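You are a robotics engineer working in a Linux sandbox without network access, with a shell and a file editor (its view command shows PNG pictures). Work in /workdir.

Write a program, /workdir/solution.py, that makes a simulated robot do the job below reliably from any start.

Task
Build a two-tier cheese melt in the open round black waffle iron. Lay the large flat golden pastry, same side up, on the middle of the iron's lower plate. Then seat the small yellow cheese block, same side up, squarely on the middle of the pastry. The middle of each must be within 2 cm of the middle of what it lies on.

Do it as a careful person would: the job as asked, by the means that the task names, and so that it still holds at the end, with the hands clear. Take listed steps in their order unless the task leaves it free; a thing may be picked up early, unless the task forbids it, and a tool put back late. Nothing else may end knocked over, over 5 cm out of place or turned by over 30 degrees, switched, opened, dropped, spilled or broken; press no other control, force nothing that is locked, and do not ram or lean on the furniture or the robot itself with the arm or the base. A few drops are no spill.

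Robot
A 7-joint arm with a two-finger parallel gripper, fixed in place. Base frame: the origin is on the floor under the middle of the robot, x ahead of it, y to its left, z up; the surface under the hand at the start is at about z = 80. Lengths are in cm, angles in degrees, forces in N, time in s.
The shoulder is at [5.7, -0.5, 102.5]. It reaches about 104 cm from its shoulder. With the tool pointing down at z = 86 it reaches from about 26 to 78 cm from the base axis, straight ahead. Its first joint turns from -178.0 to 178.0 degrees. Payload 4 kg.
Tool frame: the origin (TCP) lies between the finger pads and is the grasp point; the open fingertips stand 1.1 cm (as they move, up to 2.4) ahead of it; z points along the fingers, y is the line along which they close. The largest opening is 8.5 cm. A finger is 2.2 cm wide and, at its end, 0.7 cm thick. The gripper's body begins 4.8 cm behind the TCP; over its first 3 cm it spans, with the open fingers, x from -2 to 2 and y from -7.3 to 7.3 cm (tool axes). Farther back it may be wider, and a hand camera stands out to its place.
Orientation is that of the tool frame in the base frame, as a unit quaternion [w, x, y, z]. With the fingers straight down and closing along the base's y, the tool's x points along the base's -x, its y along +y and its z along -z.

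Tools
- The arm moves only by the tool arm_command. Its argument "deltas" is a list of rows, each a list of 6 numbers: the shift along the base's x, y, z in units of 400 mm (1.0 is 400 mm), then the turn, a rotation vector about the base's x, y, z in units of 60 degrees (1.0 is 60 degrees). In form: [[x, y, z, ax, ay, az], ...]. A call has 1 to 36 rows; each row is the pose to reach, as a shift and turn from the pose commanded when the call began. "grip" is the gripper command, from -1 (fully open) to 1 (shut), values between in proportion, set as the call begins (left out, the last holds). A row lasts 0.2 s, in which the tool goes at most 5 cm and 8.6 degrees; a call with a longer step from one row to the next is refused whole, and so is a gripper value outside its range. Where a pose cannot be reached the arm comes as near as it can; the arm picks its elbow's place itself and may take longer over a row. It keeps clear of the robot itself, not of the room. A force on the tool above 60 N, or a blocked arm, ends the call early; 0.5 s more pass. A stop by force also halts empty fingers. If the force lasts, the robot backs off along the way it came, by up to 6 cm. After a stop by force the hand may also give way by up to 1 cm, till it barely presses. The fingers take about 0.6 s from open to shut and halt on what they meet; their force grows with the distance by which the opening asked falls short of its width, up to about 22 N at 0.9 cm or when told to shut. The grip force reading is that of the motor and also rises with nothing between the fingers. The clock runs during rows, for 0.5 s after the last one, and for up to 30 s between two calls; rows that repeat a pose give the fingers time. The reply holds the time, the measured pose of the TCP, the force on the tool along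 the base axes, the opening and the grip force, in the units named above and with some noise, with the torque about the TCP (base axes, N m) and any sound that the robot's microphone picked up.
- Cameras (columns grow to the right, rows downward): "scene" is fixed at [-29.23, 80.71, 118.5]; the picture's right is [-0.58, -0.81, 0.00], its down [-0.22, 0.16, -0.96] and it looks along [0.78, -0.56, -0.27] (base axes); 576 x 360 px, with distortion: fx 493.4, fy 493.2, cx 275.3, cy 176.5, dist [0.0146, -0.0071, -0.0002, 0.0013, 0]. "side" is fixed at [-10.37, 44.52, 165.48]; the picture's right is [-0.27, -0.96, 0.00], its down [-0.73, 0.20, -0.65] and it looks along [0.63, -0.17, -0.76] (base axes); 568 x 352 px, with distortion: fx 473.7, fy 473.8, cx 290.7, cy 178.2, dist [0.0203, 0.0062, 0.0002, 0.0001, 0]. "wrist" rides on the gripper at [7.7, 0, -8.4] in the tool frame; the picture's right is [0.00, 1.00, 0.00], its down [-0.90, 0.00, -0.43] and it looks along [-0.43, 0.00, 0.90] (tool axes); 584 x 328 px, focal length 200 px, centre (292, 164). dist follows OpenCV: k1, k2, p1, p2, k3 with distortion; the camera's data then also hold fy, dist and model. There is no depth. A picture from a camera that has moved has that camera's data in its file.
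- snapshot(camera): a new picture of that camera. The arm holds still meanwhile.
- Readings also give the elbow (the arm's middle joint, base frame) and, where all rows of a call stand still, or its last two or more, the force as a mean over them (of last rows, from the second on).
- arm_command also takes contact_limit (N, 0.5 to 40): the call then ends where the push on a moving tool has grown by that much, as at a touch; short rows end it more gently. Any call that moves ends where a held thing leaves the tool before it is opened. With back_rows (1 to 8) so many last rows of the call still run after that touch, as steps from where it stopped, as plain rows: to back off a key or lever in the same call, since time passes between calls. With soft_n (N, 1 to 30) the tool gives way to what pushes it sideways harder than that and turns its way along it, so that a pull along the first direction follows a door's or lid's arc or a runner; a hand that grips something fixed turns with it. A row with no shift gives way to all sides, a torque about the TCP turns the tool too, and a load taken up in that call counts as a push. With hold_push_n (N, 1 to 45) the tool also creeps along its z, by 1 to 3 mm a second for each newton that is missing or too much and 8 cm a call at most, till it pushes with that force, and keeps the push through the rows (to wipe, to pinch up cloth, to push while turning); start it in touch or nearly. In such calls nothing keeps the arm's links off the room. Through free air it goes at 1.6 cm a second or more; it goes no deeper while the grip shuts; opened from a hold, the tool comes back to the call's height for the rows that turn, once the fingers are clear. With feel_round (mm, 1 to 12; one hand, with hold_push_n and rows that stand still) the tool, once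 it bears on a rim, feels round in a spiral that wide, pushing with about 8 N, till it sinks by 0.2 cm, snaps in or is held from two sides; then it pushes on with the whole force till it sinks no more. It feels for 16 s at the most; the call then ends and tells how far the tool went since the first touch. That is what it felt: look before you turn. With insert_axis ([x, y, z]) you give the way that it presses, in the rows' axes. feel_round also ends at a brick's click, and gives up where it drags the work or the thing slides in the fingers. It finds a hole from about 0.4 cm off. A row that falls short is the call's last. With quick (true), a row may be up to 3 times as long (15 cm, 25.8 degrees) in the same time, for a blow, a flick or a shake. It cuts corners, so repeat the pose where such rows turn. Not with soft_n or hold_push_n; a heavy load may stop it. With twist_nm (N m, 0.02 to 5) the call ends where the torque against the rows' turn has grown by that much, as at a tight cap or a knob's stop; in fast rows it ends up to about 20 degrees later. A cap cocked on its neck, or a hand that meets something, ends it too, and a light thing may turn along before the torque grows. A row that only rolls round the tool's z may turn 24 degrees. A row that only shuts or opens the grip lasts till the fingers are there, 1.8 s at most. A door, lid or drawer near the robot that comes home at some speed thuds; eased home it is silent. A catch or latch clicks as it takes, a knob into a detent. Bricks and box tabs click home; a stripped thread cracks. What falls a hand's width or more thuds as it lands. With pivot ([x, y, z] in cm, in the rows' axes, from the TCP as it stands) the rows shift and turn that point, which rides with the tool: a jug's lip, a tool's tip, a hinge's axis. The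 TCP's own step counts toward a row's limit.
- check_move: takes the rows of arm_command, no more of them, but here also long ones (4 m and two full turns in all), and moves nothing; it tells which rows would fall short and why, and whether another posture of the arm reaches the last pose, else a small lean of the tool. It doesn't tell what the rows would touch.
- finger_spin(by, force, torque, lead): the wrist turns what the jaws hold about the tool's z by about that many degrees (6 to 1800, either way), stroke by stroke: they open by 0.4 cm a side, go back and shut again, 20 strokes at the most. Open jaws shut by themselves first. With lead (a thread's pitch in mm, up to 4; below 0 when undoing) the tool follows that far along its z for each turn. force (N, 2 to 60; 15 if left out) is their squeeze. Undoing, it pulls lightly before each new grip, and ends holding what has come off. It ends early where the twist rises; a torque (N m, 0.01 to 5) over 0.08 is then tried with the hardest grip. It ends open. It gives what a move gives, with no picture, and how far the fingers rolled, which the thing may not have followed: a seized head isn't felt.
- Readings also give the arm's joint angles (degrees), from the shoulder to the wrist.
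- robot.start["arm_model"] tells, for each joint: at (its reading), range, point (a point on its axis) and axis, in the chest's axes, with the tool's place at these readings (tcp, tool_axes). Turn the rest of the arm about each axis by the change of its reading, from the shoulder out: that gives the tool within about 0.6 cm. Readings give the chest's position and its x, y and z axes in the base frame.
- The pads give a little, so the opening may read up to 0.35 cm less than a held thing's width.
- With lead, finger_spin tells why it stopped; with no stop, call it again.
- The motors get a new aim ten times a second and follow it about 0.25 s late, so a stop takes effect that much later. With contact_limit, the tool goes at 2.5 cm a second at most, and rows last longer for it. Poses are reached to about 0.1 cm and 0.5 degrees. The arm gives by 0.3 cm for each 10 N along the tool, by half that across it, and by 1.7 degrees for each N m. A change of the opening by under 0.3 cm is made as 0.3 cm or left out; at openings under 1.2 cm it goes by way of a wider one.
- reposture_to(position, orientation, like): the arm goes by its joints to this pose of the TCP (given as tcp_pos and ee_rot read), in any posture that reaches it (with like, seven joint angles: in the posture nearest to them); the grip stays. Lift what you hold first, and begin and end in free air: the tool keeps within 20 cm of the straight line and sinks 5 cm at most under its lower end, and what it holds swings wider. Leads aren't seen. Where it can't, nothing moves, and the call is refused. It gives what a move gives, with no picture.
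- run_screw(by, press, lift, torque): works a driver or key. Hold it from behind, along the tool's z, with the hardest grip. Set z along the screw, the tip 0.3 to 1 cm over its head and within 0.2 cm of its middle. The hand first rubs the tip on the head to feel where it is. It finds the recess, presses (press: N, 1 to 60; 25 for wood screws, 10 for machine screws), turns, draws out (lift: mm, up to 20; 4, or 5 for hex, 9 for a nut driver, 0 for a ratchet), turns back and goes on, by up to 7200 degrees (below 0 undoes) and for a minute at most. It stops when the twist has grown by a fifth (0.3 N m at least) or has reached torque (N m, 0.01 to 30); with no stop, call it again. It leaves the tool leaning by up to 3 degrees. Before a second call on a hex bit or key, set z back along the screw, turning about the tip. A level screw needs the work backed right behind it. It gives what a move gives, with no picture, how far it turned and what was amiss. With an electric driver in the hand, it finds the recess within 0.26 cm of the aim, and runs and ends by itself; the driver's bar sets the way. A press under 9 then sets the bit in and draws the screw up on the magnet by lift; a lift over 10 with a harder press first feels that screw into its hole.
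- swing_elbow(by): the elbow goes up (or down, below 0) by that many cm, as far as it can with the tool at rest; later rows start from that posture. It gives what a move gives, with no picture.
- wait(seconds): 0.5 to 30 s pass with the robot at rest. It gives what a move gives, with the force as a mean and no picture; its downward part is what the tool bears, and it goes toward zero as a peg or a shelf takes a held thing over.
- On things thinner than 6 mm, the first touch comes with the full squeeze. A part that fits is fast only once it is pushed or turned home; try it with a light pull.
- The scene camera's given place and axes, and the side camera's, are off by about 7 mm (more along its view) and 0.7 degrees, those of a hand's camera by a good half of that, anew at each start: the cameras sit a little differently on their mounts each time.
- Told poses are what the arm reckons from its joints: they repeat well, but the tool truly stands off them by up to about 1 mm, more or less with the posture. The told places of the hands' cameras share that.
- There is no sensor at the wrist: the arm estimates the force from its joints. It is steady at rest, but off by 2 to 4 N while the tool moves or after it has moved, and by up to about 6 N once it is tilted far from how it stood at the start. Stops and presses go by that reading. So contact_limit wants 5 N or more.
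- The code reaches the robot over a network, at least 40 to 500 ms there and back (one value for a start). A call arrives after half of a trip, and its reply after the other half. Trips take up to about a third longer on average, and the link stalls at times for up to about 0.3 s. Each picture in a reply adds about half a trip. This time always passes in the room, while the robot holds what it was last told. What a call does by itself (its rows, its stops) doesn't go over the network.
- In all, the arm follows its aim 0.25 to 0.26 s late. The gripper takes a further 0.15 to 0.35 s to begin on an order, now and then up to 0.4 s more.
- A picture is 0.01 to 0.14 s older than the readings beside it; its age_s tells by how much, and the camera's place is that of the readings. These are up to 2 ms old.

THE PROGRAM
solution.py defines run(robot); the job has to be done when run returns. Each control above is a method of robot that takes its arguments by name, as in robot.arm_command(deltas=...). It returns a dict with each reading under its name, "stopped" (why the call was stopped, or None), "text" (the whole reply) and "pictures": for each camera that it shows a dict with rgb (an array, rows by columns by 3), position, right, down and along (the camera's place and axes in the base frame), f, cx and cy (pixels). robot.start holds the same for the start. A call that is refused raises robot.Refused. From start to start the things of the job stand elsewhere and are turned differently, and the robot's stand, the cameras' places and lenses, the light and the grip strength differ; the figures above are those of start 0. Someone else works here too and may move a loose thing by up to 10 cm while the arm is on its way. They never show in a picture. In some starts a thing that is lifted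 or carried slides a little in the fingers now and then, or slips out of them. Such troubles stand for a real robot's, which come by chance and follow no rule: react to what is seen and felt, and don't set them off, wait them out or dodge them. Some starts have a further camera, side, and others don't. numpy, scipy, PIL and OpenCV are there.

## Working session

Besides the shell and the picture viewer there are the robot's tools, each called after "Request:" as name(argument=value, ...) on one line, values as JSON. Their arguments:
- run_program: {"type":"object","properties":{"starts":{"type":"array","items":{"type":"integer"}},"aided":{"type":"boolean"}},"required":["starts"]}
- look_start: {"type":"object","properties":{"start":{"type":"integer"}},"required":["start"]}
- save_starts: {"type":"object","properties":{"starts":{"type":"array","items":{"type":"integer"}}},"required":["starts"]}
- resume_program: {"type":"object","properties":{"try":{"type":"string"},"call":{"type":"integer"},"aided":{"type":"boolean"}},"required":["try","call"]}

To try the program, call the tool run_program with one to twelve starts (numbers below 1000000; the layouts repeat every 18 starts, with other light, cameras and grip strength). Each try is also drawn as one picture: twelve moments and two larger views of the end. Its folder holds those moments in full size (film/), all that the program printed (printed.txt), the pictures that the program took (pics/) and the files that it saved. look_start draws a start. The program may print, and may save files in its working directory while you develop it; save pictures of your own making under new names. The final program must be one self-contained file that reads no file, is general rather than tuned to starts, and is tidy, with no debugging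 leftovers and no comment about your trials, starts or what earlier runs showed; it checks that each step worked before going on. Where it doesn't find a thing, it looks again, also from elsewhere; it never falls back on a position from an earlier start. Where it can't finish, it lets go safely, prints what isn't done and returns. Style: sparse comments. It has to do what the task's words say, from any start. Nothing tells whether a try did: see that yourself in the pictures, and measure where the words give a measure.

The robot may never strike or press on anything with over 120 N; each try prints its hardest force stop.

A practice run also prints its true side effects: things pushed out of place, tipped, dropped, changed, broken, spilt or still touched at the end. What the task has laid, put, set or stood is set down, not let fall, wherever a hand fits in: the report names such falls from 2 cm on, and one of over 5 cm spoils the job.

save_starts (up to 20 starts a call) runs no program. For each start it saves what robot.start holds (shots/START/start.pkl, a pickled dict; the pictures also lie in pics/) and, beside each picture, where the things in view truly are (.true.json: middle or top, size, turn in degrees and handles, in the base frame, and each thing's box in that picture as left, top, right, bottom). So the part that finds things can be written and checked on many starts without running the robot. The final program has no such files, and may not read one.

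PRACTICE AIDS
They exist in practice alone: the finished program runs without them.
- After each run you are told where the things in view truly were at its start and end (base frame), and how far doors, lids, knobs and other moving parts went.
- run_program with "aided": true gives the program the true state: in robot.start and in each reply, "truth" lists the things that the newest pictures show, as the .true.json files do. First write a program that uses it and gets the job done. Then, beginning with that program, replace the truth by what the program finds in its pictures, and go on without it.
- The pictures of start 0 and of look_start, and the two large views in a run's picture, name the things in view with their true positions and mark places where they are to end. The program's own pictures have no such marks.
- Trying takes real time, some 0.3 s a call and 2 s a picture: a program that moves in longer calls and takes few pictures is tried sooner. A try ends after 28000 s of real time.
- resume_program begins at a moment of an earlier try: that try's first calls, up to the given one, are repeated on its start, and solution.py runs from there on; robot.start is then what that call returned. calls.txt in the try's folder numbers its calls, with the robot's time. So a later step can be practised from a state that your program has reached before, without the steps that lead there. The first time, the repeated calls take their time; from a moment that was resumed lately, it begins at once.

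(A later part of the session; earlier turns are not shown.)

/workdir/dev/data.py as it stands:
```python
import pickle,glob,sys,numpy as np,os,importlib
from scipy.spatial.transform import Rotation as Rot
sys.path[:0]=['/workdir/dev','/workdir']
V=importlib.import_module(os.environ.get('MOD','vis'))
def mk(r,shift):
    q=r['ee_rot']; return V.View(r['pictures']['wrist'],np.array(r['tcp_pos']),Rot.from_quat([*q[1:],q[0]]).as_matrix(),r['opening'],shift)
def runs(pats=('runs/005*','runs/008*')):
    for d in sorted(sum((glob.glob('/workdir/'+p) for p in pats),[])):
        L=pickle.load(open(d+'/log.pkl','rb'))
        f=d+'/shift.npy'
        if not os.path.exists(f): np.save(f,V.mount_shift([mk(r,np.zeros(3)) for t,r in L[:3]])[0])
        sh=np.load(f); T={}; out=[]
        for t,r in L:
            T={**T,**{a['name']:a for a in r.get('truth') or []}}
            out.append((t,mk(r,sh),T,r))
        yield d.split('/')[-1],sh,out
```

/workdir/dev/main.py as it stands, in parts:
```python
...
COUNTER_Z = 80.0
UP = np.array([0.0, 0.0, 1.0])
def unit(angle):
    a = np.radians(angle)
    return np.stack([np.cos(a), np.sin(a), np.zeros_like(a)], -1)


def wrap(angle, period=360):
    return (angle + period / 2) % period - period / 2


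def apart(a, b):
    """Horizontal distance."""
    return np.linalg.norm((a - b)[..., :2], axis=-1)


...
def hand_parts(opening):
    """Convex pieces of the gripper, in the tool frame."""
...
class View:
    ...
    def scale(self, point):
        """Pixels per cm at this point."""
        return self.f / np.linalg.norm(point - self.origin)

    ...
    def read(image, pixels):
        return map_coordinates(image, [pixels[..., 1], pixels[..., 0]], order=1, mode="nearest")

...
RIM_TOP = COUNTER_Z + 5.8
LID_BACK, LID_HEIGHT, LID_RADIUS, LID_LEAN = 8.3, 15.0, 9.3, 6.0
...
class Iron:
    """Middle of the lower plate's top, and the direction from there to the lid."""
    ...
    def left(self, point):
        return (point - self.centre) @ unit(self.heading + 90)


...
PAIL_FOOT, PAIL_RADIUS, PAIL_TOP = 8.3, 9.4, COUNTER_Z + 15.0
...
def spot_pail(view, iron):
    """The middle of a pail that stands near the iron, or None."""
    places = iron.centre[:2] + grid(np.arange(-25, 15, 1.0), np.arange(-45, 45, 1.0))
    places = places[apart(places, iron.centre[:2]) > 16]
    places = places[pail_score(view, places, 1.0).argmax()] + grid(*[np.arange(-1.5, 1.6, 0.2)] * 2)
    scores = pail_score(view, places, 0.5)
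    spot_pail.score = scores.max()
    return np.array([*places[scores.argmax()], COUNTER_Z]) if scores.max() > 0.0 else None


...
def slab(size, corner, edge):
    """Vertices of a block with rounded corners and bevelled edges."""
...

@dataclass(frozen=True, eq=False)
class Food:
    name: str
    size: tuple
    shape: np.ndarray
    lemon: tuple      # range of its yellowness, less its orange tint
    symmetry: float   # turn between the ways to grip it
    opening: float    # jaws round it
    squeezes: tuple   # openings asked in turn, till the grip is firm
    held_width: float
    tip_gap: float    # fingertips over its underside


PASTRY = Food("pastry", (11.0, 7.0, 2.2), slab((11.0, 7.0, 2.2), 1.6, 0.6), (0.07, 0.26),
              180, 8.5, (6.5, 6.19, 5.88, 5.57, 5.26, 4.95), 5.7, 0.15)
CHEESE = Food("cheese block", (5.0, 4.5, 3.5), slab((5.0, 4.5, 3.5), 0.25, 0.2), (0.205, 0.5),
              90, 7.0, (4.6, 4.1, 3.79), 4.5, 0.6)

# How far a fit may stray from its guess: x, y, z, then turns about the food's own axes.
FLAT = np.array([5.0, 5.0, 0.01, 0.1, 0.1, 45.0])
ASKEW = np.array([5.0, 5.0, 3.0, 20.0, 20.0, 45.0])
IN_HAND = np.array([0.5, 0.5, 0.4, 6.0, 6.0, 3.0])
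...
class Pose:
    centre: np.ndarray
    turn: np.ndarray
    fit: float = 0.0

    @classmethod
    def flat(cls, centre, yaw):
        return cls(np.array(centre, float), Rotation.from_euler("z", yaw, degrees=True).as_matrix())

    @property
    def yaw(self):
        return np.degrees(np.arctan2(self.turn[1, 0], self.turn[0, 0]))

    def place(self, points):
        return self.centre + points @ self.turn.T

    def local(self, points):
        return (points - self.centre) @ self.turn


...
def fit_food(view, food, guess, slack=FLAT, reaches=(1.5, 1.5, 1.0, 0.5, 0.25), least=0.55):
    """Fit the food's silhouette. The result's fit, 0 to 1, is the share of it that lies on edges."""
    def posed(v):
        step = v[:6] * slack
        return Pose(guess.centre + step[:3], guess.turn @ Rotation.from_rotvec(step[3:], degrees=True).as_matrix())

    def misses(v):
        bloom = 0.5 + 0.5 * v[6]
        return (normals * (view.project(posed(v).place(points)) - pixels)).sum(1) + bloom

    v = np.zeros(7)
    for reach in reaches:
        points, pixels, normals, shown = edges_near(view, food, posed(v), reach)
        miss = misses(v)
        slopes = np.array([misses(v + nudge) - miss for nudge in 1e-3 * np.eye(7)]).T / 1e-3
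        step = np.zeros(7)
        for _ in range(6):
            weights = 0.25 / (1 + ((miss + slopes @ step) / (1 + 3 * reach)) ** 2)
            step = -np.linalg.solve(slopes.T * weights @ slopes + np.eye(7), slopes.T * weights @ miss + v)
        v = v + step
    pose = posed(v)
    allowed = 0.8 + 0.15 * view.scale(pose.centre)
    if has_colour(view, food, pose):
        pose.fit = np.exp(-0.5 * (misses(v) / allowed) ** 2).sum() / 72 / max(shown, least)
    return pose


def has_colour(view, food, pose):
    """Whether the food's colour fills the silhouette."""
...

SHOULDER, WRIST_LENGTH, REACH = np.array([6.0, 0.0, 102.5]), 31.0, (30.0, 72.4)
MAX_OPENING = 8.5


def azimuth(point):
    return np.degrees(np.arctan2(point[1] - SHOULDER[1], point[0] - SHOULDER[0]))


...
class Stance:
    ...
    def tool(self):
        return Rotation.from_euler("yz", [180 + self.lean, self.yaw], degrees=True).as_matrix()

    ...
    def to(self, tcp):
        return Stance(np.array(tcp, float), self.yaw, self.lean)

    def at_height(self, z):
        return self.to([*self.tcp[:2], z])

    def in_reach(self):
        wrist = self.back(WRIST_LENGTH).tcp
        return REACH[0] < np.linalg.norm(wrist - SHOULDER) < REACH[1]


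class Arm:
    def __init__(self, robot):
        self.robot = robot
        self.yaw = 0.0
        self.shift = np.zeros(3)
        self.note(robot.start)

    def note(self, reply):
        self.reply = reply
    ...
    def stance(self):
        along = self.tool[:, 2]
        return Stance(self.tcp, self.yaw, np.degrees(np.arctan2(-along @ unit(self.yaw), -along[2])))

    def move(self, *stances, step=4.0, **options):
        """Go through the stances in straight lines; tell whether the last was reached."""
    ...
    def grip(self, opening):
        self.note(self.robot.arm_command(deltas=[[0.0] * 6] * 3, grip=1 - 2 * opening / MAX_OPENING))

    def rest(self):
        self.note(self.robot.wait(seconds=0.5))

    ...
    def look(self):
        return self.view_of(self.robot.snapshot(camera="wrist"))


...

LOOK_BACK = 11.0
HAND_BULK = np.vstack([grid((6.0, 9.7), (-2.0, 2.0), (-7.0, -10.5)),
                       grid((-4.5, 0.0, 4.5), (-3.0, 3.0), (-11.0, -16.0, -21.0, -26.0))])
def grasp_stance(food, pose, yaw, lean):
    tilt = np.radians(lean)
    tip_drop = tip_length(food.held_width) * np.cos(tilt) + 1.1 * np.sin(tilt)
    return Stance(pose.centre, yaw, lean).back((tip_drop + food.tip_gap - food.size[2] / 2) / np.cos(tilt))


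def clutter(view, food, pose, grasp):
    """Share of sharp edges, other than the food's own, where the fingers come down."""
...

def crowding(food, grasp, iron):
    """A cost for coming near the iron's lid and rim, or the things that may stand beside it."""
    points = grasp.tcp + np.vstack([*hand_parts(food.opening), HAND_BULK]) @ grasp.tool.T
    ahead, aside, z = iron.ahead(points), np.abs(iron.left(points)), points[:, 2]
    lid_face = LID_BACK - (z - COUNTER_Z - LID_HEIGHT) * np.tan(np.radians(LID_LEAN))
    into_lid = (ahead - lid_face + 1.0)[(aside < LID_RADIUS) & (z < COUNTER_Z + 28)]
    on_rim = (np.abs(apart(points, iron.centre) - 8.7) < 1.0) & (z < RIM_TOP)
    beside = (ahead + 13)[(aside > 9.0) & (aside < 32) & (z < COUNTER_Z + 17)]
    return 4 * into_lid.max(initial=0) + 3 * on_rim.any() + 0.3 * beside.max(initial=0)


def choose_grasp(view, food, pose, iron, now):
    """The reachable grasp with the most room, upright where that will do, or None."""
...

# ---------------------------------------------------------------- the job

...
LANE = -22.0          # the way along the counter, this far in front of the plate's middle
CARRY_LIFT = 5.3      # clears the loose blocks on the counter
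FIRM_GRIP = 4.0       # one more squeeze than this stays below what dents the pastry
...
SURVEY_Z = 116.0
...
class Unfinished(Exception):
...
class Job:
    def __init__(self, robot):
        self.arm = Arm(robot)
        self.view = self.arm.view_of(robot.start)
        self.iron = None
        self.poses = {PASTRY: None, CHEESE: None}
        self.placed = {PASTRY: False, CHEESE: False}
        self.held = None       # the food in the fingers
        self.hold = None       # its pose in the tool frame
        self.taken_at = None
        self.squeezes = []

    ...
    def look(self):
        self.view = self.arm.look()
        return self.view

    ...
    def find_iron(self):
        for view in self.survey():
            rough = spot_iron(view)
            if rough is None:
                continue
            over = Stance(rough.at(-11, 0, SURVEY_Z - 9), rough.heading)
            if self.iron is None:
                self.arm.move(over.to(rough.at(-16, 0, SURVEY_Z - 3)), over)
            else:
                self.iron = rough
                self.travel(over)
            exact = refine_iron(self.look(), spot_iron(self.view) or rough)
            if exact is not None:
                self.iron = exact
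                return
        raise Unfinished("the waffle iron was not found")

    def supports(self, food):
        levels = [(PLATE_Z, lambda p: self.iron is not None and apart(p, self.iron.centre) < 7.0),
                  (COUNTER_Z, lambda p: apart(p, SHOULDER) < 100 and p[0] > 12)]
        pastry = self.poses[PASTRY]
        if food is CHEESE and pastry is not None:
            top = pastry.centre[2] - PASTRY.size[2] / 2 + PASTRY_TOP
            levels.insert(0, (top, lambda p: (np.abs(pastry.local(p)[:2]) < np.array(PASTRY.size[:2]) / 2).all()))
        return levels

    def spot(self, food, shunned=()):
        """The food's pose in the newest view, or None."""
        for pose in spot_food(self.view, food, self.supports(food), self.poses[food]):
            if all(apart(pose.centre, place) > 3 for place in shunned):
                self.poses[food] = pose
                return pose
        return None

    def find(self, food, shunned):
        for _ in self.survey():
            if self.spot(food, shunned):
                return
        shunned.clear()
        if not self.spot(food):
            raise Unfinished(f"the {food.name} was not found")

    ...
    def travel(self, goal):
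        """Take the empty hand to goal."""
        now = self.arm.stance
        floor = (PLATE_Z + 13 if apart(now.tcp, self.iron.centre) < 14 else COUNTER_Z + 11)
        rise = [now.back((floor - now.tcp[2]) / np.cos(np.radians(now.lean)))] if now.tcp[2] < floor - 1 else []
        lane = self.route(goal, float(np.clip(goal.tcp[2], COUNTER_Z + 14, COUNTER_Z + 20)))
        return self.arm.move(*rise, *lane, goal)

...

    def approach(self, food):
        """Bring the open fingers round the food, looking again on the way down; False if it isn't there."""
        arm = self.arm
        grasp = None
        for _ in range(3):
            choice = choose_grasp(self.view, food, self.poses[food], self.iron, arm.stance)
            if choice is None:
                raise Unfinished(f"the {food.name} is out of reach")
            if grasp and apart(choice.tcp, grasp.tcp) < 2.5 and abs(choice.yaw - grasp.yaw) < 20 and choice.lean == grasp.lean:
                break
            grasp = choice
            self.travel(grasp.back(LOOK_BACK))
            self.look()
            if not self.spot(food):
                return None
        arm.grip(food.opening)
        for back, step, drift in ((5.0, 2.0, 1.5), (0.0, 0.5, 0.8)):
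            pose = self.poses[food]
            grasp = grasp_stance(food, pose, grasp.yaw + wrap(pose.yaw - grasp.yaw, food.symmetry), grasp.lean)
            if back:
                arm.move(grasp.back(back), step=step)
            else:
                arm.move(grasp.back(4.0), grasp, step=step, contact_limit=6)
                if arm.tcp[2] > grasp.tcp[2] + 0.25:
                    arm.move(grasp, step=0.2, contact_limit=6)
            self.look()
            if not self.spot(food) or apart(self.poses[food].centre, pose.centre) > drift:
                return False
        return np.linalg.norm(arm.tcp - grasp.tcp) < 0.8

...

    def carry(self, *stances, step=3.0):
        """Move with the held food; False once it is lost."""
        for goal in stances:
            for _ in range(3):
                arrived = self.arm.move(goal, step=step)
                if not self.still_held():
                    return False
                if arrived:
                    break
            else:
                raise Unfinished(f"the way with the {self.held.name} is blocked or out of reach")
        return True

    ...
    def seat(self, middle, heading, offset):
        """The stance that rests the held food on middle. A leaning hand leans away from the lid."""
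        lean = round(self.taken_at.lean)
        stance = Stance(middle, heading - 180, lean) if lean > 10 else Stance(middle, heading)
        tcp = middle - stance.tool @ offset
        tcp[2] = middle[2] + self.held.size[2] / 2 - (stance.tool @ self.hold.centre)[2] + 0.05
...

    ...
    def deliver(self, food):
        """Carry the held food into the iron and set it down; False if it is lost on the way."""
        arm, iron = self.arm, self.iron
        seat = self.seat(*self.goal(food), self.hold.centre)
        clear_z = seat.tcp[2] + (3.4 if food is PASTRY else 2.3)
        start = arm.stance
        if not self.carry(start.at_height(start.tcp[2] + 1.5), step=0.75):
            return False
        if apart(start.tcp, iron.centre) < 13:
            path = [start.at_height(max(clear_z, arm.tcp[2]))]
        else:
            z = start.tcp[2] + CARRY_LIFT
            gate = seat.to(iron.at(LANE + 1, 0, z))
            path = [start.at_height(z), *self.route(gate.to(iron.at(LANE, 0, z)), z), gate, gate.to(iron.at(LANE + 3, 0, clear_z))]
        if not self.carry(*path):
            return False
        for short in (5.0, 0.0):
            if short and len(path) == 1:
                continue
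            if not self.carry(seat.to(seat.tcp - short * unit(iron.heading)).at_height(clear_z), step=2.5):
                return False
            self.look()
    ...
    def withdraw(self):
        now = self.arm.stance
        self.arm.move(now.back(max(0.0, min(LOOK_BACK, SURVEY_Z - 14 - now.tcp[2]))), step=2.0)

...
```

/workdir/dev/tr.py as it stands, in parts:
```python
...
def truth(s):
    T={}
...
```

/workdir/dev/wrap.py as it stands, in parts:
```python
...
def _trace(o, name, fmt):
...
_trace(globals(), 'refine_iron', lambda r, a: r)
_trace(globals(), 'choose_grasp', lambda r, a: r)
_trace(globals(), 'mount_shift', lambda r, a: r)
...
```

```bash
cd /workdir/dev; python3 - <<'EOF'
s=open('main.py').read()
def rep(a,b,n=1):
    global s
    assert s.count(a)==n,(a,s.count(a))
    s=s.replace(a,b)
rep("""    spot_pail.score = scores.max()
""","")
rep("if scores.max() > 0.0 else None","if scores.max() > 0.62 else None")
a=s.index("@dataclass(frozen=True, eq=False)"); b=s.index("# How far a fit may stray")
s=s[:a]+'''@dataclass(frozen=True, eq=False)
class Food:
    name: str
    size: tuple
    shape: np.ndarray
    roughness: float  # how far its outline departs from the shape
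    lemon: tuple      # range of its yellowness, less its orange tint
    symmetry: float   # turn between the ways to grip it
    opening: float    # jaws round it
    closing: tuple    # openings that lead to the first grip
    squeezes: tuple   # further openings, while the grip is not firm
    held_width: float
    tip_gap: float    # fingertips over its underside


PASTRY = Food("pastry", (11.0, 7.0, 2.2), slab((11.0, 7.0, 2.2), 1.6, 0.6), roughness=0.22, lemon=(0.07, 0.26),
              symmetry=180, opening=8.5, closing=(6.5, 6.05, 5.58), squeezes=(5.27, 4.96), held_width=5.7, tip_gap=0.15)
CHEESE = Food("cheese block", (5.0, 4.5, 3.5), slab((5.0, 4.5, 3.5), 0.25, 0.2), roughness=0.15, lemon=(0.205, 0.5),
              symmetry=90, opening=7.0, closing=(4.7,), squeezes=(4.2, 3.89), held_width=4.5, tip_gap=0.6)

'''+s[b:]
rep("allowed = 0.8 + 0.15 * view.scale(pose.centre)","allowed = 0.8 + food.roughness * view.scale(pose.centre)")
rep('''    def in_reach(self):
        wrist = self.back(WRIST_LENGTH).tcp
        return REACH[0] < np.linalg.norm(wrist - SHOULDER) < REACH[1]
''','''    @property
    def stretch(self):
        return np.linalg.norm(self.back(WRIST_LENGTH).tcp - SHOULDER)

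    def lookout(self):
        """Where the hand looks from before it comes down to this stance."""
        above = self.back(LOOK_BACK)
        return above.to(above.tcp - 1.1 * max(0.0, above.stretch - REACH[1]) * unit(azimuth(above.tcp)))
''')
rep("MAX_OPENING = 8.5\n","MAX_OPENING = 8.5\nLOOK_BACK = 11.0\n")
rep("LOOK_BACK = 11.0\nHAND_BULK","HAND_BULK")
a=s.index("def crowding"); b=s.index("# ---------------------------------------------------------------- the job")
s=s[:a]+'''def crowding(food, stance, iron, pail):
    """A cost for coming near the iron's lid and rim, the pail, or other things beside the iron."""
    points = stance.tcp + np.vstack([*hand_parts(food.opening), HAND_BULK]) @ stance.tool.T
    ahead, aside, z = iron.ahead(points), np.abs(iron.left(points)), points[:, 2]
    lid_face = LID_BACK - (z - COUNTER_Z - LID_HEIGHT) * np.tan(np.radians(LID_LEAN))
    into_lid = (ahead - lid_face + 1.0)[(aside < LID_RADIUS) & (z < COUNTER_Z + 28)]
    on_rim = (np.abs(apart(points, iron.centre) - 8.7) < 1.0) & (z < RIM_TOP)
    beside = (ahead + 15)[(aside > 9.0) & (aside < 32) & (z < COUNTER_Z + (17 if pail is None else 10))]
    cost = 4 * into_lid.max(initial=0) + 3 * on_rim.any() + 0.3 * beside.max(initial=0)
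    if pail is not None:
        wall = np.interp(z, (COUNTER_Z, PAIL_TOP - 4), (PAIL_FOOT, PAIL_RADIUS))
        cost += 4 * (wall + 0.7 - apart(points, pail))[z < PAIL_TOP + 2].max(initial=0)
    return cost


def grasps(food, pose):
    """The reachable ways to grip the food, each with a cost that favours an upright, unstrained wrist."""
    bearing = azimuth(pose.centre)
    for turn in np.arange(0, 360, food.symmetry):
        yaw = bearing - 180 + wrap(pose.yaw + turn - bearing + 180)
        strain = max(0, yaw - bearing + 8, bearing - 270 - yaw)
        for lean in (0, 30, 38, 46, 54):
            grasp = grasp_stance(food, pose, yaw, lean)
            if all(REACH[0] < s.stretch < REACH[1] for s in (grasp, grasp.to(grasp.tcp + CARRY_LIFT * UP))):
                yield lean / 15 + strain / 3 + 0.5 * (turn % 180 != 0), grasp


'''+s[b:]
rep('''    def in_reach_placeholder''','',0)
rep('''        self.iron = None
        self.poses''','''        self.iron = None
        self.pail = None
        self.poses''')
rep('''                self.iron = exact
                return
''','''                self.iron = exact
                self.note_pail()
                return
''')
rep('''    def supports(self, food):''','''    def note_pail(self):
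        pail = spot_pail(self.view, self.iron)
        if pail is not None:
            self.pail = pail

    def supports(self, food):''')
a=s.index("    def approach(self, food):"); b=s.index("    def carry(self")
s=s[:a]+'''    def choose_grasp(self, food, blocked):
        """The grasp with the most room that has not been blocked before."""
        pose, now = self.poses[food], self.arm.stance
        options = []
        for cost, grasp in grasps(food, pose):
            way = (grasp, grasp.back(4), grasp.back(8), grasp.lookout(), grasp.to(grasp.tcp + CARRY_LIFT * UP))
            cost += max(crowding(food, stance, self.iron, self.pail) for stance in way)
            cost += 25 * clutter(self.view, food, pose, grasp) + abs(grasp.yaw - now.yaw) / 150
            options.append((cost + 5 * sum(grasp.is_like(other) for other in blocked), grasp))
        if not options:
            raise Unfinished(f"the {food.name} is out of reach")
        return min(options, key=lambda option: option[0])[1]

    def aim(self, food, blocked):
        """Hover over the food till the best grasp settles; None if the food is not seen there."""
        grasp = None
        for _ in range(3):
            choice = self.choose_grasp(food, blocked)
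            if grasp and choice.is_like(grasp):
                break
            grasp = choice
            self.travel(grasp.lookout())
            self.look()
            if not self.spot(food):
                return None
        return grasp

    def descend(self, food, grasp, blocked):
        """Bring the open fingers round the food, looking on the way; False if it moved or the way is blocked."""
        arm = self.arm
        arm.grip(food.opening)
        for back, drift in ((5.0, 1.5), (0.0, 0.8)):
            pose = self.poses[food]
            grasp = grasp_stance(food, pose, grasp.yaw + wrap(pose.yaw - grasp.yaw, food.symmetry), grasp.lean)
            goal = grasp.back(back)
            arm.move(grasp.back(max(back, 4.0)), goal, step=0.5, contact_limit=6)
            if arm.tcp[2] > goal.tcp[2] + 0.25:
                arm.move(goal, step=0.2, contact_limit=6)
            self.look()
            there = apart(self.poses[food].centre, pose.centre) < drift if self.spot(food) else has_colour(self.view, food, pose)
            if not there:
                return False
            if np.linalg.norm(arm.tcp - goal.tcp) > 0.8:
                blocked.append(grasp)
                return False
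        return True

    def grip_force(self):
        """A reading that may be low is taken thrice, since it is noisy and dips for a moment in a slide."""
        readings = [self.arm.grip_force]
        while readings[0] < FIRM_GRIP + 0.6 and len(readings) < 3:
            self.arm.rest()
            readings.append(self.arm.grip_force)
        return np.median(readings)

    def squeeze(self):
        """Close by steps till the grip is firm; tell whether anything is held."""
        while self.grip_force() < FIRM_GRIP and self.squeezes:
            self.arm.grip(self.squeezes.pop(0))
        return self.arm.grip_force > 2.0

    def pick_up(self, food):
        arm = self.arm
        shunned, blocked = [], []
        if self.poses[food] is None:
            self.find(food, shunned)
        for _ in range(10):
            expected = self.poses[food].centre
            grasp = self.aim(food, blocked)
            if grasp is None:
                shunned.append(expected)
                self.find(food, shunned)
            elif self.descend(food, grasp, blocked):
                for opening in food.closing:
                    arm.grip(opening)
                self.squeezes = list(food.squeezes)
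                if self.squeeze():
                    pose, grasp = self.poses[food], arm.stance
                    squared = Pose.flat(pose.centre, grasp.yaw + 90 * round((pose.yaw - grasp.yaw) / 90))
                    self.hold = Pose((pose.centre - grasp.tcp) @ grasp.tool * (1, 0, 1), grasp.tool.T @ squared.turn)
                    self.held, self.taken_at = food, grasp
                    return
                arm.grip(food.opening)
        raise Unfinished(f"the {food.name} could not be gripped")

    # Carrying and setting down

    def still_held(self):
        force = self.grip_force()
        if force > FIRM_GRIP or force > 0.9 and self.squeeze():
            return True
        self.held = None
        return False

'''+s[b:]
rep('''    @property
    def stretch(self):''','''    def is_like(self, other):
        return apart(self.tcp, other.tcp) < 2.5 and abs(self.yaw - other.yaw) < 20 and self.lean == other.lean

    @property
    def stretch(self):''')
open('main.py','w').write(s)
w=open('wrap.py').read()
w=w.replace("_trace(globals(), 'choose_grasp', lambda r, a: r)","_trace(Job, 'choose_grasp', lambda r, a: r)\n_trace(globals(), 'spot_pail', lambda r, a: r)")
open('wrap.py','w').write(w)
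EOF
cat > ev_plan.py <<'EOF'
import os; os.environ['MOD']='main'
from data import *
from tr import truth
import collections
rng=np.random.default_rng(0)
res=collections.Counter(); bad=[]
for s in range(18):
    T={**truth(s+18),**truth(s)}
    I=V.Iron(np.array(T['waffle iron plate']['top']),0.); pail=I.centre+[2.5,20.3,0]
    t=T['cheese pastry']
    for k in range(61):
        d=0 if k==0 else rng.uniform(4,10); c=np.array(t['centre'])+d*V.unit(rng.uniform(0,360)); pose=V.Pose.flat(c,t['yaw']+(rng.uniform(-15,15) if k else 0))
        pts=pose.place(V.PASTRY.shape)
        if V.apart(pts,pail).min()<9.5 or V.apart(c,pail)<13 or V.apart(pts,I.centre).min()<11: continue
        opts=[]
        for cost,g in V.grasps(V.PASTRY,pose):
            way=(g,g.back(4),g.back(8),g.lookout(),g.to(g.tcp+V.CARRY_LIFT*V.UP))
            cr=max(V.crowding(V.PASTRY,x,I,pail) for x in way)
            pen=-9
            for x in way:
                p=x.tcp+np.vstack([*V.hand_parts(8.5),V.HAND_BULK])@x.tool.T
                pen=max(pen,(np.interp(p[:,2],(80,91),(8.3,9.4))-V.apart(p,pail))[p[:,2]<95.5].max(initial=-9))
            opts.append((cost+cr+abs(g.yaw)/150,pen,g))
        if not opts: res['none']+=1; bad.append((s,c.round(0),'none')); continue
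        b=min(opts,key=lambda a:a[0])
        if k==0: print(s,c,I.centre,round(b[0],1),round(b[1],1),round(b[2].yaw),b[2].lean)
        res['ok' if b[1]<0 else 'graze' if b[1]<1 else 'hit']+=1
        if b[1]>1: bad.append((s,(c-pail)[:2].round(0),round(b[1],1),round(b[2].yaw),b[2].lean))
print(res)
for b in bad[::2]: print(b)
EOF
python3 ev_plan.py
```

```text
0 [42.9 62.6 81.1] [58.5 26.5 84.1] 4.6 -2.6 -90 30
1 [33.  70.9 81.1] [63.5 26.5 84.1] 2.6 -9 -90 30
2 [45.  49.3 81.1] [63.5 26.5 84.1] 1.8 -4.3 -90 0
3 [41.9 60.5 81.1] [58.5 31.5 84.1] 2.3 -4.1 -90 0
4 [46.5 38.7 81.1] [68.5 21.5 84.1] 0.7 -7.8 -90 0
5 [37.8 47.  81.1] [63.5 26.5 84.1] 0.6 -9 -90 0
6 [44.7 69.2 81.1] [63.5 26.5 84.1] 2.6 -9.0 -90 30
7 [37.9 45.1 81.1] [58.5 21.5 84.1] 1.1 -6.4 -90 0
8 [40.4 61.1 81.1] [63.5 26.5 84.1] 0.6 -9 -90 0
9 [36.8 72.6 81.1] [63.5 26.5 84.1] 2.6 -9 -90 30
10 [52.2 61.6 81.1] [63.5 21.5 84.1] 5.0 -2.0 -90 30
11 [32.7 43.1 81.1] [58.5 26.5 84.1] 0.6 -9 -90 0
12 [45.4 74.8 81.1] [63.5 31.5 84.1] 2.6 -8.9 -90 30
13 [30.6 69.4 81.1] [58.5 26.5 84.1] 2.6 -9 -90 30
14 [39.8 69.9 81.1] [58.5 26.5 84.1] 2.6 -9 -90 30
15 [34.7 64.3 81.1] [58.5 26.5 84.1] 0.6 -9 -90 0
16 [43.  50.9 81.1] [63.5 26.5 84.1] 1.2 -6.4 -90 0
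17 [37.9 76.4 81.1] [63.5 31.5 84.1] 2.6 -9 -90 30
Counter({'ok': 1018, 'hit': 47, 'graze': 20, 'none': 3})
(0, array([-11.,  11.]), np.float64(6.5), -87, 30)
(0, array([-12.,  17.]), np.float64(1.0), -101, 30)
(0, array([-10.,  12.]), np.float64(6.2), -94, 30)
(0, array([-10.,  16.]), np.float64(3.8), -77, 30)
(0, array([-9., 13.]), np.float64(5.8), -101, 30)
(0, array([-10.,  17.]), np.float64(3.1), -82, 30)
(0, array([-12.,  14.]), np.float64(3.6), -88, 30)
(0, array([-14.,  12.]), np.float64(3.5), -79, 30)
(2, array([-14.,   7.]), np.float64(2.7), -92, 30)
(3, array([-14.,   6.]), np.float64(2.9), -91, 30)
(3, array([-11.,  13.]), np.float64(3.0), -105, 30)
(3, array([-14.,   3.]), np.float64(2.4), -91, 0)
(7, array([-15.,   4.]), np.float64(1.1), -101, 0)
(10, array([-8., 18.]), np.float64(2.0), -104, 30)
(10, array([-9., 23.]), np.float64(2.2), -82, 38)
(10, array([-8., 20.]), np.float64(5.0), -78, 38)
(10, array([-11.,  14.]), np.float64(3.8), -100, 30)
(10, array([-9., 14.]), np.float64(5.0), -102, 30)
(10, array([-11.,  16.]), np.float64(2.6), -92, 30)
(10, array([-9., 18.]), np.float64(2.1), -80, 30)
(10, array([-5., 18.]), np.float64(3.3), -101, 30)
(10, array([-10.,  17.]), np.float64(1.7), -105, 30)
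(12, array([55., 77., 81.]), 'none')
(16, array([-16.,  10.]), np.float64(1.2), -85, 30)
(16, array([-14.,   5.]), np.float64(1.6), -99, 0)
```

```bash
cd /workdir/dev; python3 - <<'EOF'
s=open('main.py').read()
def rep(a,b,n=1):
    global s
    assert s.count(a)==n,(a,s.count(a))
    s=s.replace(a,b)
a=s.index("    def lookout(self):"); b=s.index("class Arm:")
s=s[:a]+'''    def raised(self, height):
        """Straight above this stance, but drawn in as far as the arm's reach demands."""
        above = self.to(self.tcp + height * UP)
        return above.to(above.tcp - 1.05 * max(0.0, above.stretch - REACH[1]) * unit(azimuth(above.tcp)))


'''+s[b:]
rep("(30.0, 72.4)","(30.0, 72.7)")
rep("LOOK_BACK = 11.0\n","")
rep("CARRY_LIFT = 5.3 ","HOVER = 11.0          # over a grasp, for a first look\nCARRY_LIFT = 5.3 ")
rep("for s in (grasp, grasp.to(grasp.tcp + CARRY_LIFT * UP))):","for s in (grasp, grasp.to(grasp.tcp + 2.5 * UP))):")
rep("""            way = (grasp, grasp.back(4), grasp.back(8), grasp.lookout(), grasp.to(grasp.tcp + CARRY_LIFT * UP))
            cost += max(crowding(food, stance, self.iron, self.pail) for stance in way)
""","""            cost += max(crowding(food, grasp.raised(h), self.iron, self.pail) for h in np.linspace(0, HOVER, 5))
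""")
rep("self.travel(grasp.lookout())","self.travel(grasp.raised(HOVER))")
rep("for back, drift in ((5.0, 1.5), (0.0, 0.8)):","for height, drift in ((5.0, 1.5), (0.0, 0.8)):")
rep("""            goal = grasp.back(back)
            arm.move(grasp.back(max(back, 4.0)), goal, step=0.5, contact_limit=6)
""","""            goal = grasp.raised(height)
            arm.move(grasp.raised(max(height, 3.5)), goal, step=0.5, contact_limit=6)
""")
rep("""        rise = [now.back((floor - now.tcp[2]) / np.cos(np.radians(now.lean)))] if now.tcp[2] < floor - 1 else []
""","""        rise = [now.raised(floor - now.tcp[2])] if now.tcp[2] < floor - 1 else []
""")
rep("""        self.arm.move(now.back(max(0.0, min(LOOK_BACK, SURVEY_Z - 14 - now.tcp[2]))), step=2.0)""",
"""        self.arm.move(now.raised(np.clip(SURVEY_Z - 16 - now.tcp[2], 0, HOVER)), step=2.0)""")
rep("start.at_height(start.tcp[2] + 1.5)","start.raised(1.5)")
rep("path = [start.at_height(z), *self.route","path = [start.raised(CARRY_LIFT), *self.route")
open('main.py','w').write(s)
e=open('ev_plan.py').read()
e=e.replace("way=(g,g.back(4),g.back(8),g.lookout(),g.to(g.tcp+V.CARRY_LIFT*V.UP))","way=[g.raised(h) for h in np.linspace(0,11,5)]")
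open('ev_plan.py','w').write(e)
EOF
python3 ev_plan.py
```

```text
0 [42.9 62.6 81.1] [58.5 26.5 84.1] 4.6 -4.7 -90 30
1 [33.  70.9 81.1] [63.5 26.5 84.1] 2.6 -9 -90 30
2 [45.  49.3 81.1] [63.5 26.5 84.1] 1.8 -4.3 -90 0
3 [41.9 60.5 81.1] [58.5 31.5 84.1] 2.3 -4.1 -90 0
4 [46.5 38.7 81.1] [68.5 21.5 84.1] 0.7 -7.8 -90 0
5 [37.8 47.  81.1] [63.5 26.5 84.1] 0.6 -9 -90 0
6 [44.7 69.2 81.1] [63.5 26.5 84.1] 2.6 -9 -90 30
7 [37.9 45.1 81.1] [58.5 21.5 84.1] 1.1 -6.4 -90 0
8 [40.4 61.1 81.1] [63.5 26.5 84.1] 0.6 -9 -90 0
9 [36.8 72.6 81.1] [63.5 26.5 84.1] 2.6 -9 -90 30
10 [52.2 61.6 81.1] [63.5 21.5 84.1] 5.0 -3.6 -90 30
11 [32.7 43.1 81.1] [58.5 26.5 84.1] 0.6 -9 -90 0
12 [45.4 74.8 81.1] [63.5 31.5 84.1] 2.6 -9 -90 30
13 [30.6 69.4 81.1] [58.5 26.5 84.1] 2.6 -9 -90 30
14 [39.8 69.9 81.1] [58.5 26.5 84.1] 2.6 -9 -90 30
15 [34.7 64.3 81.1] [58.5 26.5 84.1] 0.6 -9 -90 0
16 [43.  50.9 81.1] [63.5 26.5 84.1] 1.2 -6.4 -90 0
17 [37.9 76.4 81.1] [63.5 31.5 84.1] 2.6 -9 -90 30
Counter({'ok': 1039, 'hit': 32, 'graze': 14, 'none': 3})
(0, array([-11.,  11.]), np.float64(3.8), -87, 30)
(0, array([-12.,  16.]), np.float64(2.3), -76, 30)
(0, array([-11.,  12.]), np.float64(2.7), -92, 30)
(0, array([-8., 17.]), np.float64(3.7), -79, 30)
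(0, array([-12.,  13.]), np.float64(1.3), -104, 30)
(0, array([-12.,  13.]), np.float64(1.8), -103, 30)
(2, array([-14.,   7.]), np.float64(1.7), -94, 0)
(2, array([-13.,  -3.]), np.float64(2.9), -76, 0)
(3, array([-14.,   4.]), np.float64(2.1), -87, 0)
(3, array([-13.,   8.]), np.float64(3.9), -92, 30)
(7, array([-15.,   4.]), np.float64(1.1), -101, 0)
(10, array([-7., 23.]), np.float64(4.2), -76, 46)
(10, array([-6., 25.]), np.float64(3.4), -84, 46)
(10, array([-9., 14.]), np.float64(2.7), -102, 30)
(10, array([-9., 18.]), np.float64(1.9), -80, 30)
(10, array([-5., 18.]), np.float64(2.4), -101, 30)
(12, array([49., 81., 81.]), 'none')
(16, array([-15.,   2.]), np.float64(2.0), -78, 0)
```

```bash
cd /workdir/dev; python3 - <<'EOF'
s=open('main.py').read()
def rep(a,b,n=1):
    global s
    assert s.count(a)==n,(a,s.count(a))
    s=s.replace(a,b)
rep("        if apart(start.tcp, iron.centre) < 13:\n","        if apart(start.tcp, iron.centre) < 13 and abs(start.yaw - seat.yaw) < 100:\n")
open('main.py','w').write(s)
EOF
cd ..; cat dev/main.py dev/wrap.py > solution.py; python3 -m pyflakes dev/main.py 2>&1 | head
```

```text
python3.13: No module named pyflakes
```

Request:
run_program(starts=[28,10,37,39,42,45,48,53])

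```text
start 28: the program ran to its end; ended at 214 s after 117 calls; force stops 0; side effects: cheese pastry broken; picture: runs/012_start28/film.png
truly, at the start (base frame, cm): cheese pastry middle [52.2, 61.6, 81.1], turned -90.0 degrees; waffle iron plate top [63.5, 21.5, 84.1], turned -90.0 degrees; yellow cheese block middle [34.4, 28.0, 81.7], turned -97.0 degrees; white cheese piece middle [35.0, 9.0, 81.5], turned -90.0 degrees
truly, at the end (base frame, cm): cheese pastry middle [63.5, 21.3, 85.2], turned -179.0 degrees; waffle iron plate top [63.5, 21.5, 84.1], turned -90.0 degrees; yellow cheese block middle [63.8, 21.4, 87.9], turned -89.0 degrees; waffle iron lid middle [72.9, 21.5, 95.5], turned to 84.0 degrees (shut 0.0, open 84.0); waffle iron middle [62.8, 21.5, 83.0], turned -90.0 degrees; olive tongs arm middle [64.7, 43.5, 88.8], turned to -0.0 degrees (shut 0.0, open 7.0); olives pail middle [66.0, 41.8, 87.5], turned -28.0 degrees; olive tongs middle [66.6, 45.4, 90.7], turned -85.0 degrees; white cheese piece middle [35.0, 9.0, 81.5], turned -90.0 degrees; party grill middle [61.5, -9.0, 84.6], turned -86.0 degrees; grill tray middle [57.2, -9.0, 82.2], slid to 0.0 (shut 0.0, open 19.0)
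truly, parts that move: olive tongs arm turns from 0 (shut) to 7 (open) degrees: -0 at the start, -0 to -0 on the way, -0 at the end; waffle iron lid turns from 0 (shut) to 84 (open) degrees: 84 at the start, 84 to 84 on the way, 84 at the end; grill tray slides from 0 (shut) to 190 (open) mm: 0 at the start, 0 to 0 on the way, 0 at the end; pail handle turns from 0 (shut) to 234 (open) degrees: -0 at the start, -0 to -0 on the way, -0 at the end
The pastry slipped out of the fingers; picking it up again.
The pastry is in place.
The cheese block is in place.

start 10: the program ran to its end; ended at 125 s after 71 calls; force stops 0; side effects: none; picture: runs/012_start10/film.png
truly, at the start (base frame, cm): cheese pastry middle [52.2, 61.6, 81.1], turned -90.0 degrees; waffle iron plate top [63.5, 21.5, 84.1], turned -90.0 degrees; yellow cheese block middle [34.4, 28.0, 81.7], turned -97.0 degrees; white cheese piece middle [35.0, 9.0, 81.5], turned -90.0 degrees
truly, at the end (base frame, cm): cheese pastry middle [63.8, 21.6, 85.2], turned -178.0 degrees; waffle iron plate top [63.5, 21.5, 84.1], turned -90.0 degrees; yellow cheese block middle [63.9, 21.3, 87.9], turned -88.0 degrees; waffle iron lid middle [72.9, 21.5, 95.5], turned to 84.0 degrees (shut 0.0, open 84.0); waffle iron middle [62.9, 21.5, 83.0], turned -90.0 degrees; olive tongs arm middle [64.7, 43.5, 88.8], turned to -0.0 degrees (shut 0.0, open 7.0); white cheese piece middle [35.0, 9.0, 81.5], turned -90.0 degrees; olives pail middle [66.0, 41.8, 87.5], turned -28.0 degrees; olive tongs middle [66.6, 45.4, 90.7], turned -85.0 degrees; party grill middle [61.5, -9.0, 84.6], turned -86.0 degrees; grill tray middle [57.2, -9.1, 82.2], slid to 0.0 (shut 0.0, open 19.0)
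truly, parts that move: olive tongs arm turns from 0 (shut) to 7 (open) degrees: -0 at the start, -0 to -0 on the way, -0 at the end; waffle iron lid turns from 0 (shut) to 84 (open) degrees: 84 at the start, 84 to 84 on the way, 84 at the end; grill tray slides from 0 (shut) to 190 (open) mm: 0 at the start, 0 to 0 on the way, 0 at the end
The cheese block slipped out of the fingers; picking it up again.
The pastry is in place.
The cheese block is in place.

start 37: the program ran to its end; ended at 164 s after 108 calls; force stops 0; side effects: cheese pastry broken; picture: runs/012_start37/film.png
truly, at the start (base frame, cm): cheese pastry middle [33.0, 70.9, 81.1], turned -90.0 degrees; waffle iron plate top [63.5, 26.5, 84.1], turned -90.0 degrees; yellow cheese block middle [36.6, 35.1, 81.7], turned 14.0 degrees; white cheese piece middle [35.0, 14.0, 81.5], turned -90.0 degrees
truly, at the end (base frame, cm): cheese pastry middle [63.3, 26.6, 85.2], turned 1.0 degrees; waffle iron plate top [63.5, 26.5, 84.1], turned -90.0 degrees; yellow cheese block middle [63.3, 26.6, 87.9], turned 1.0 degrees; waffle iron lid middle [72.9, 26.5, 95.5], turned to 84.0 degrees (shut 0.0, open 84.0); waffle iron middle [62.9, 26.5, 83.0], turned -90.0 degrees; olive tongs arm middle [64.7, 48.5, 88.8], turned to -0.0 degrees (shut 0.0, open 7.0); olives pail middle [66.0, 46.8, 87.5], turned -28.0 degrees; white cheese piece middle [35.0, 14.0, 81.5], turned -90.0 degrees; olive tongs middle [66.6, 50.4, 90.7], turned -85.0 degrees; party grill middle [61.5, -4.0, 84.6], turned -86.0 degrees; grill tray middle [57.2, -4.1, 82.2], slid to 0.0 (shut 0.0, open 19.0)
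truly, parts that move: olive tongs arm turns from 0 (shut) to 7 (open) degrees: -0 at the start, -0 to -0 on the way, -0 at the end; waffle iron lid turns from 0 (shut) to 84 (open) degrees: 84 at the start, 84 to 84 on the way, 84 at the end; grill tray slides from 0 (shut) to 190 (open) mm: 0 at the start, 0 to 0 on the way, 0 at the end; pail handle turns from 0 (shut) to 234 (open) degrees: -0 at the start, -0 to -0 on the way, -0 at the end
The pastry slipped out of the fingers; picking it up again.
The pastry is in place.
The cheese block is in place.

start 39: the program ran to its end; ended at 18 s after 17 calls; force stops 0; side effects: none; picture: runs/012_start39/film.png
truly, at the start (base frame, cm): cheese pastry middle [41.9, 60.5, 81.1], turned -90.0 degrees; waffle iron plate top [58.5, 31.5, 84.1], turned -90.0 degrees; yellow cheese block middle [37.3, 40.3, 81.7], turned -110.0 degrees
truly, at the end (base frame, cm): cheese pastry middle [41.9, 60.5, 81.1], turned -90.0 degrees; waffle iron plate top [58.5, 31.5, 84.1], turned -90.0 degrees; yellow cheese block middle [37.3, 40.3, 81.7], turned -110.0 degrees
Stopped: the waffle iron was not found.
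The pastry is NOT in place.
The cheese block is NOT in place.

start 42: the program ran to its end; ended at 122 s after 64 calls; force stops 0; side effects: none; picture: runs/012_start42/film.png
truly, at the start (base frame, cm): cheese pastry middle [44.7, 69.2, 81.1], turned -90.0 degrees; waffle iron plate top [63.5, 26.5, 84.1], turned -90.0 degrees; yellow cheese block middle [35.1, 39.7, 81.7], turned 152.0 degrees; white cheese piece middle [35.0, 14.0, 81.5], turned -90.0 degrees
truly, at the end (base frame, cm): cheese pastry middle [63.8, 26.5, 85.2], turned -178.0 degrees; waffle iron plate top [63.5, 26.5, 84.1], turned -90.0 degrees; yellow cheese block middle [35.1, 39.7, 81.7], turned 152.0 degrees; waffle iron lid middle [72.9, 26.5, 95.5], turned to 84.0 degrees (shut 0.0, open 84.0); waffle iron middle [62.8, 26.5, 83.0], turned -90.0 degrees; olive tongs arm middle [64.7, 48.5, 88.8], turned to -0.0 degrees (shut 0.0, open 7.0); olives pail middle [66.0, 46.8, 87.5], turned -28.0 degrees; white cheese piece middle [35.0, 14.0, 81.5], turned -90.0 degrees; olive tongs middle [66.6, 50.4, 90.7], turned -85.0 degrees; party grill middle [61.5, -4.0, 84.6], turned -86.0 degrees; grill tray middle [57.2, -4.0, 82.2], slid to 0.0 (shut 0.0, open 19.0)
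truly, parts that move: olive tongs arm turns from 0 (shut) to 7 (open) degrees: -0 at the start, -0 to -0 on the way, -0 at the end; waffle iron lid turns from 0 (shut) to 84 (open) degrees: 84 at the start, 84 to 84 on the way, 84 at the end; grill tray slides from 0 (shut) to 190 (open) mm: 0 at the start, 0 to 0 on the way, 0 at the end; pail handle turns from 0 (shut) to 234 (open) degrees: -0 at the start, -0 to -0 on the way, -0 at the end
Stopped: the cheese block was not found.
The pastry is in place.
The cheese block is NOT in place.

start 45: the program ran to its end; ended at 200 s after 103 calls; force stops 0; side effects: cheese pastry tipped; cheese block tipped; picture: runs/012_start45/film.png
truly, at the start (base frame, cm): cheese pastry middle [36.8, 72.6, 81.1], turned -90.0 degrees; waffle iron plate top [63.5, 26.5, 84.1], turned -90.0 degrees; yellow cheese block middle [34.7, 33.6, 81.7], turned -127.0 degrees; white cheese piece middle [35.0, 14.0, 81.5], turned -90.0 degrees
truly, at the end (base frame, cm): cheese pastry middle [63.3, 26.6, 85.1], turned 177.0 degrees; waffle iron plate top [63.5, 26.5, 84.1], turned -90.0 degrees; yellow cheese block middle [63.1, 26.9, 88.4], turned -92.0 degrees; waffle iron lid middle [72.9, 26.5, 95.5], turned to 83.7 degrees (shut 0.0, open 84.0); waffle iron middle [62.9, 26.5, 83.0], turned -90.0 degrees; olive tongs arm middle [64.7, 48.5, 88.8], turned to -0.0 degrees (shut 0.0, open 7.0); olives pail middle [66.0, 46.8, 87.5], turned -28.0 degrees; white cheese piece middle [35.0, 14.0, 81.5], turned -90.0 degrees; olive tongs middle [66.6, 50.4, 90.7], turned -85.0 degrees; party grill middle [61.5, -4.0, 84.6], turned -86.0 degrees; grill tray middle [57.2, -4.1, 82.2], slid to 0.0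 (shut 0.0, open 19.0)
truly, parts that move: olive tongs arm turns from 0 (shut) to 7 (open) degrees: -0 at the start, -0 to -0 on the way, -0 at the end; waffle iron lid turns from 0 (shut) to 84 (open) degrees: 84 at the start, 83.7 to 84 on the way, 83.7 at the end; grill tray slides from 0 (shut) to 190 (open) mm: 0 at the start, 0 to 0 on the way, 0 at the end; pail handle turns from 0 (shut) to 234 (open) degrees: -0 at the start, -0 to -0 on the way, -0 at the end
The pastry slipped out of the fingers; picking it up again.
The cheese block slipped out of the fingers; picking it up again.
The pastry is in place.
The cheese block is in place.

start 48: the program ran to its end; ended at 13 s after 17 calls; force stops 0; side effects: none; picture: runs/012_start48/film.png
truly, at the start (base frame, cm): cheese pastry middle [45.4, 74.8, 81.1], turned -90.0 degrees; waffle iron plate top [63.5, 31.5, 84.1], turned -90.0 degrees; yellow cheese block middle [35.6, 41.7, 81.7], turned 145.0 degrees
truly, at the end (base frame, cm): cheese pastry middle [45.4, 74.8, 81.1], turned -90.0 degrees; waffle iron plate top [63.5, 31.5, 84.1], turned -90.0 degrees; yellow cheese block middle [35.6, 41.7, 81.7], turned 145.0 degrees
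Stopped: the waffle iron was not found.
The pastry is NOT in place.
The cheese block is NOT in place.

start 53: the program ran to its end; ended at 105 s after 59 calls; force stops 0; side effects: none; picture: runs/012_start53/film.png
truly, at the start (base frame, cm): cheese pastry middle [37.9, 76.4, 81.1], turned -90.0 degrees; waffle iron plate top [63.5, 31.5, 84.1], turned -90.0 degrees; yellow cheese block middle [42.8, 37.6, 81.7], turned -147.0 degrees; party grill middle [61.5, 1.0, 84.6], turned -86.0 degrees; grill tray middle [57.2, 1.0, 82.2], slid to 0.0 (shut 0.0, open 19.0); waffle iron lid middle [72.9, 31.5, 95.5], turned to 84.0 degrees (shut 0.0, open 84.0); white cheese piece middle [35.0, 19.0, 81.5], turned -90.0 degrees; waffle iron middle [62.8, 31.5, 83.0], turned -90.0 degrees
truly, at the end (base frame, cm): cheese pastry middle [63.6, 31.5, 85.2], turned -178.0 degrees; waffle iron plate top [63.5, 31.5, 84.1], turned -90.0 degrees; yellow cheese block middle [63.9, 31.6, 87.9], turned -177.0 degrees; waffle iron lid middle [72.9, 31.5, 95.5], turned to 84.0 degrees (shut 0.0, open 84.0); waffle iron middle [62.8, 31.5, 83.0], turned -90.0 degrees; olive tongs arm middle [64.7, 53.5, 88.8], turned to -0.0 degrees (shut 0.0, open 7.0); olives pail middle [66.0, 51.8, 87.5], turned -28.0 degrees; white cheese piece middle [35.0, 19.0, 81.5], turned -90.0 degrees; olive tongs middle [66.6, 55.4, 90.7], turned -85.0 degrees; party grill middle [61.5, 1.0, 84.6], turned -86.0 degrees; grill tray middle [57.2, 1.0, 82.2], slid to 0.0 (shut 0.0, open 19.0)
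truly, parts that move: grill tray slides from 0 (shut) to 190 (open) mm: 0 at the start, 0 to 0 on the way, 0 at the end; waffle iron lid turns from 0 (shut) to 84 (open) degrees: 84 at the start, 84 to 84 on the way, 84 at the end; olive tongs arm turns from 0 (shut) to 7 (open) degrees: -0 at the start, -0 to -0 on the way, -0 at the end; pail handle turns from 0 (shut) to 234 (open) degrees: -0 at the start, -0 to -0 on the way, -0 at the end
The pastry is in place.
The cheese block is in place.
```

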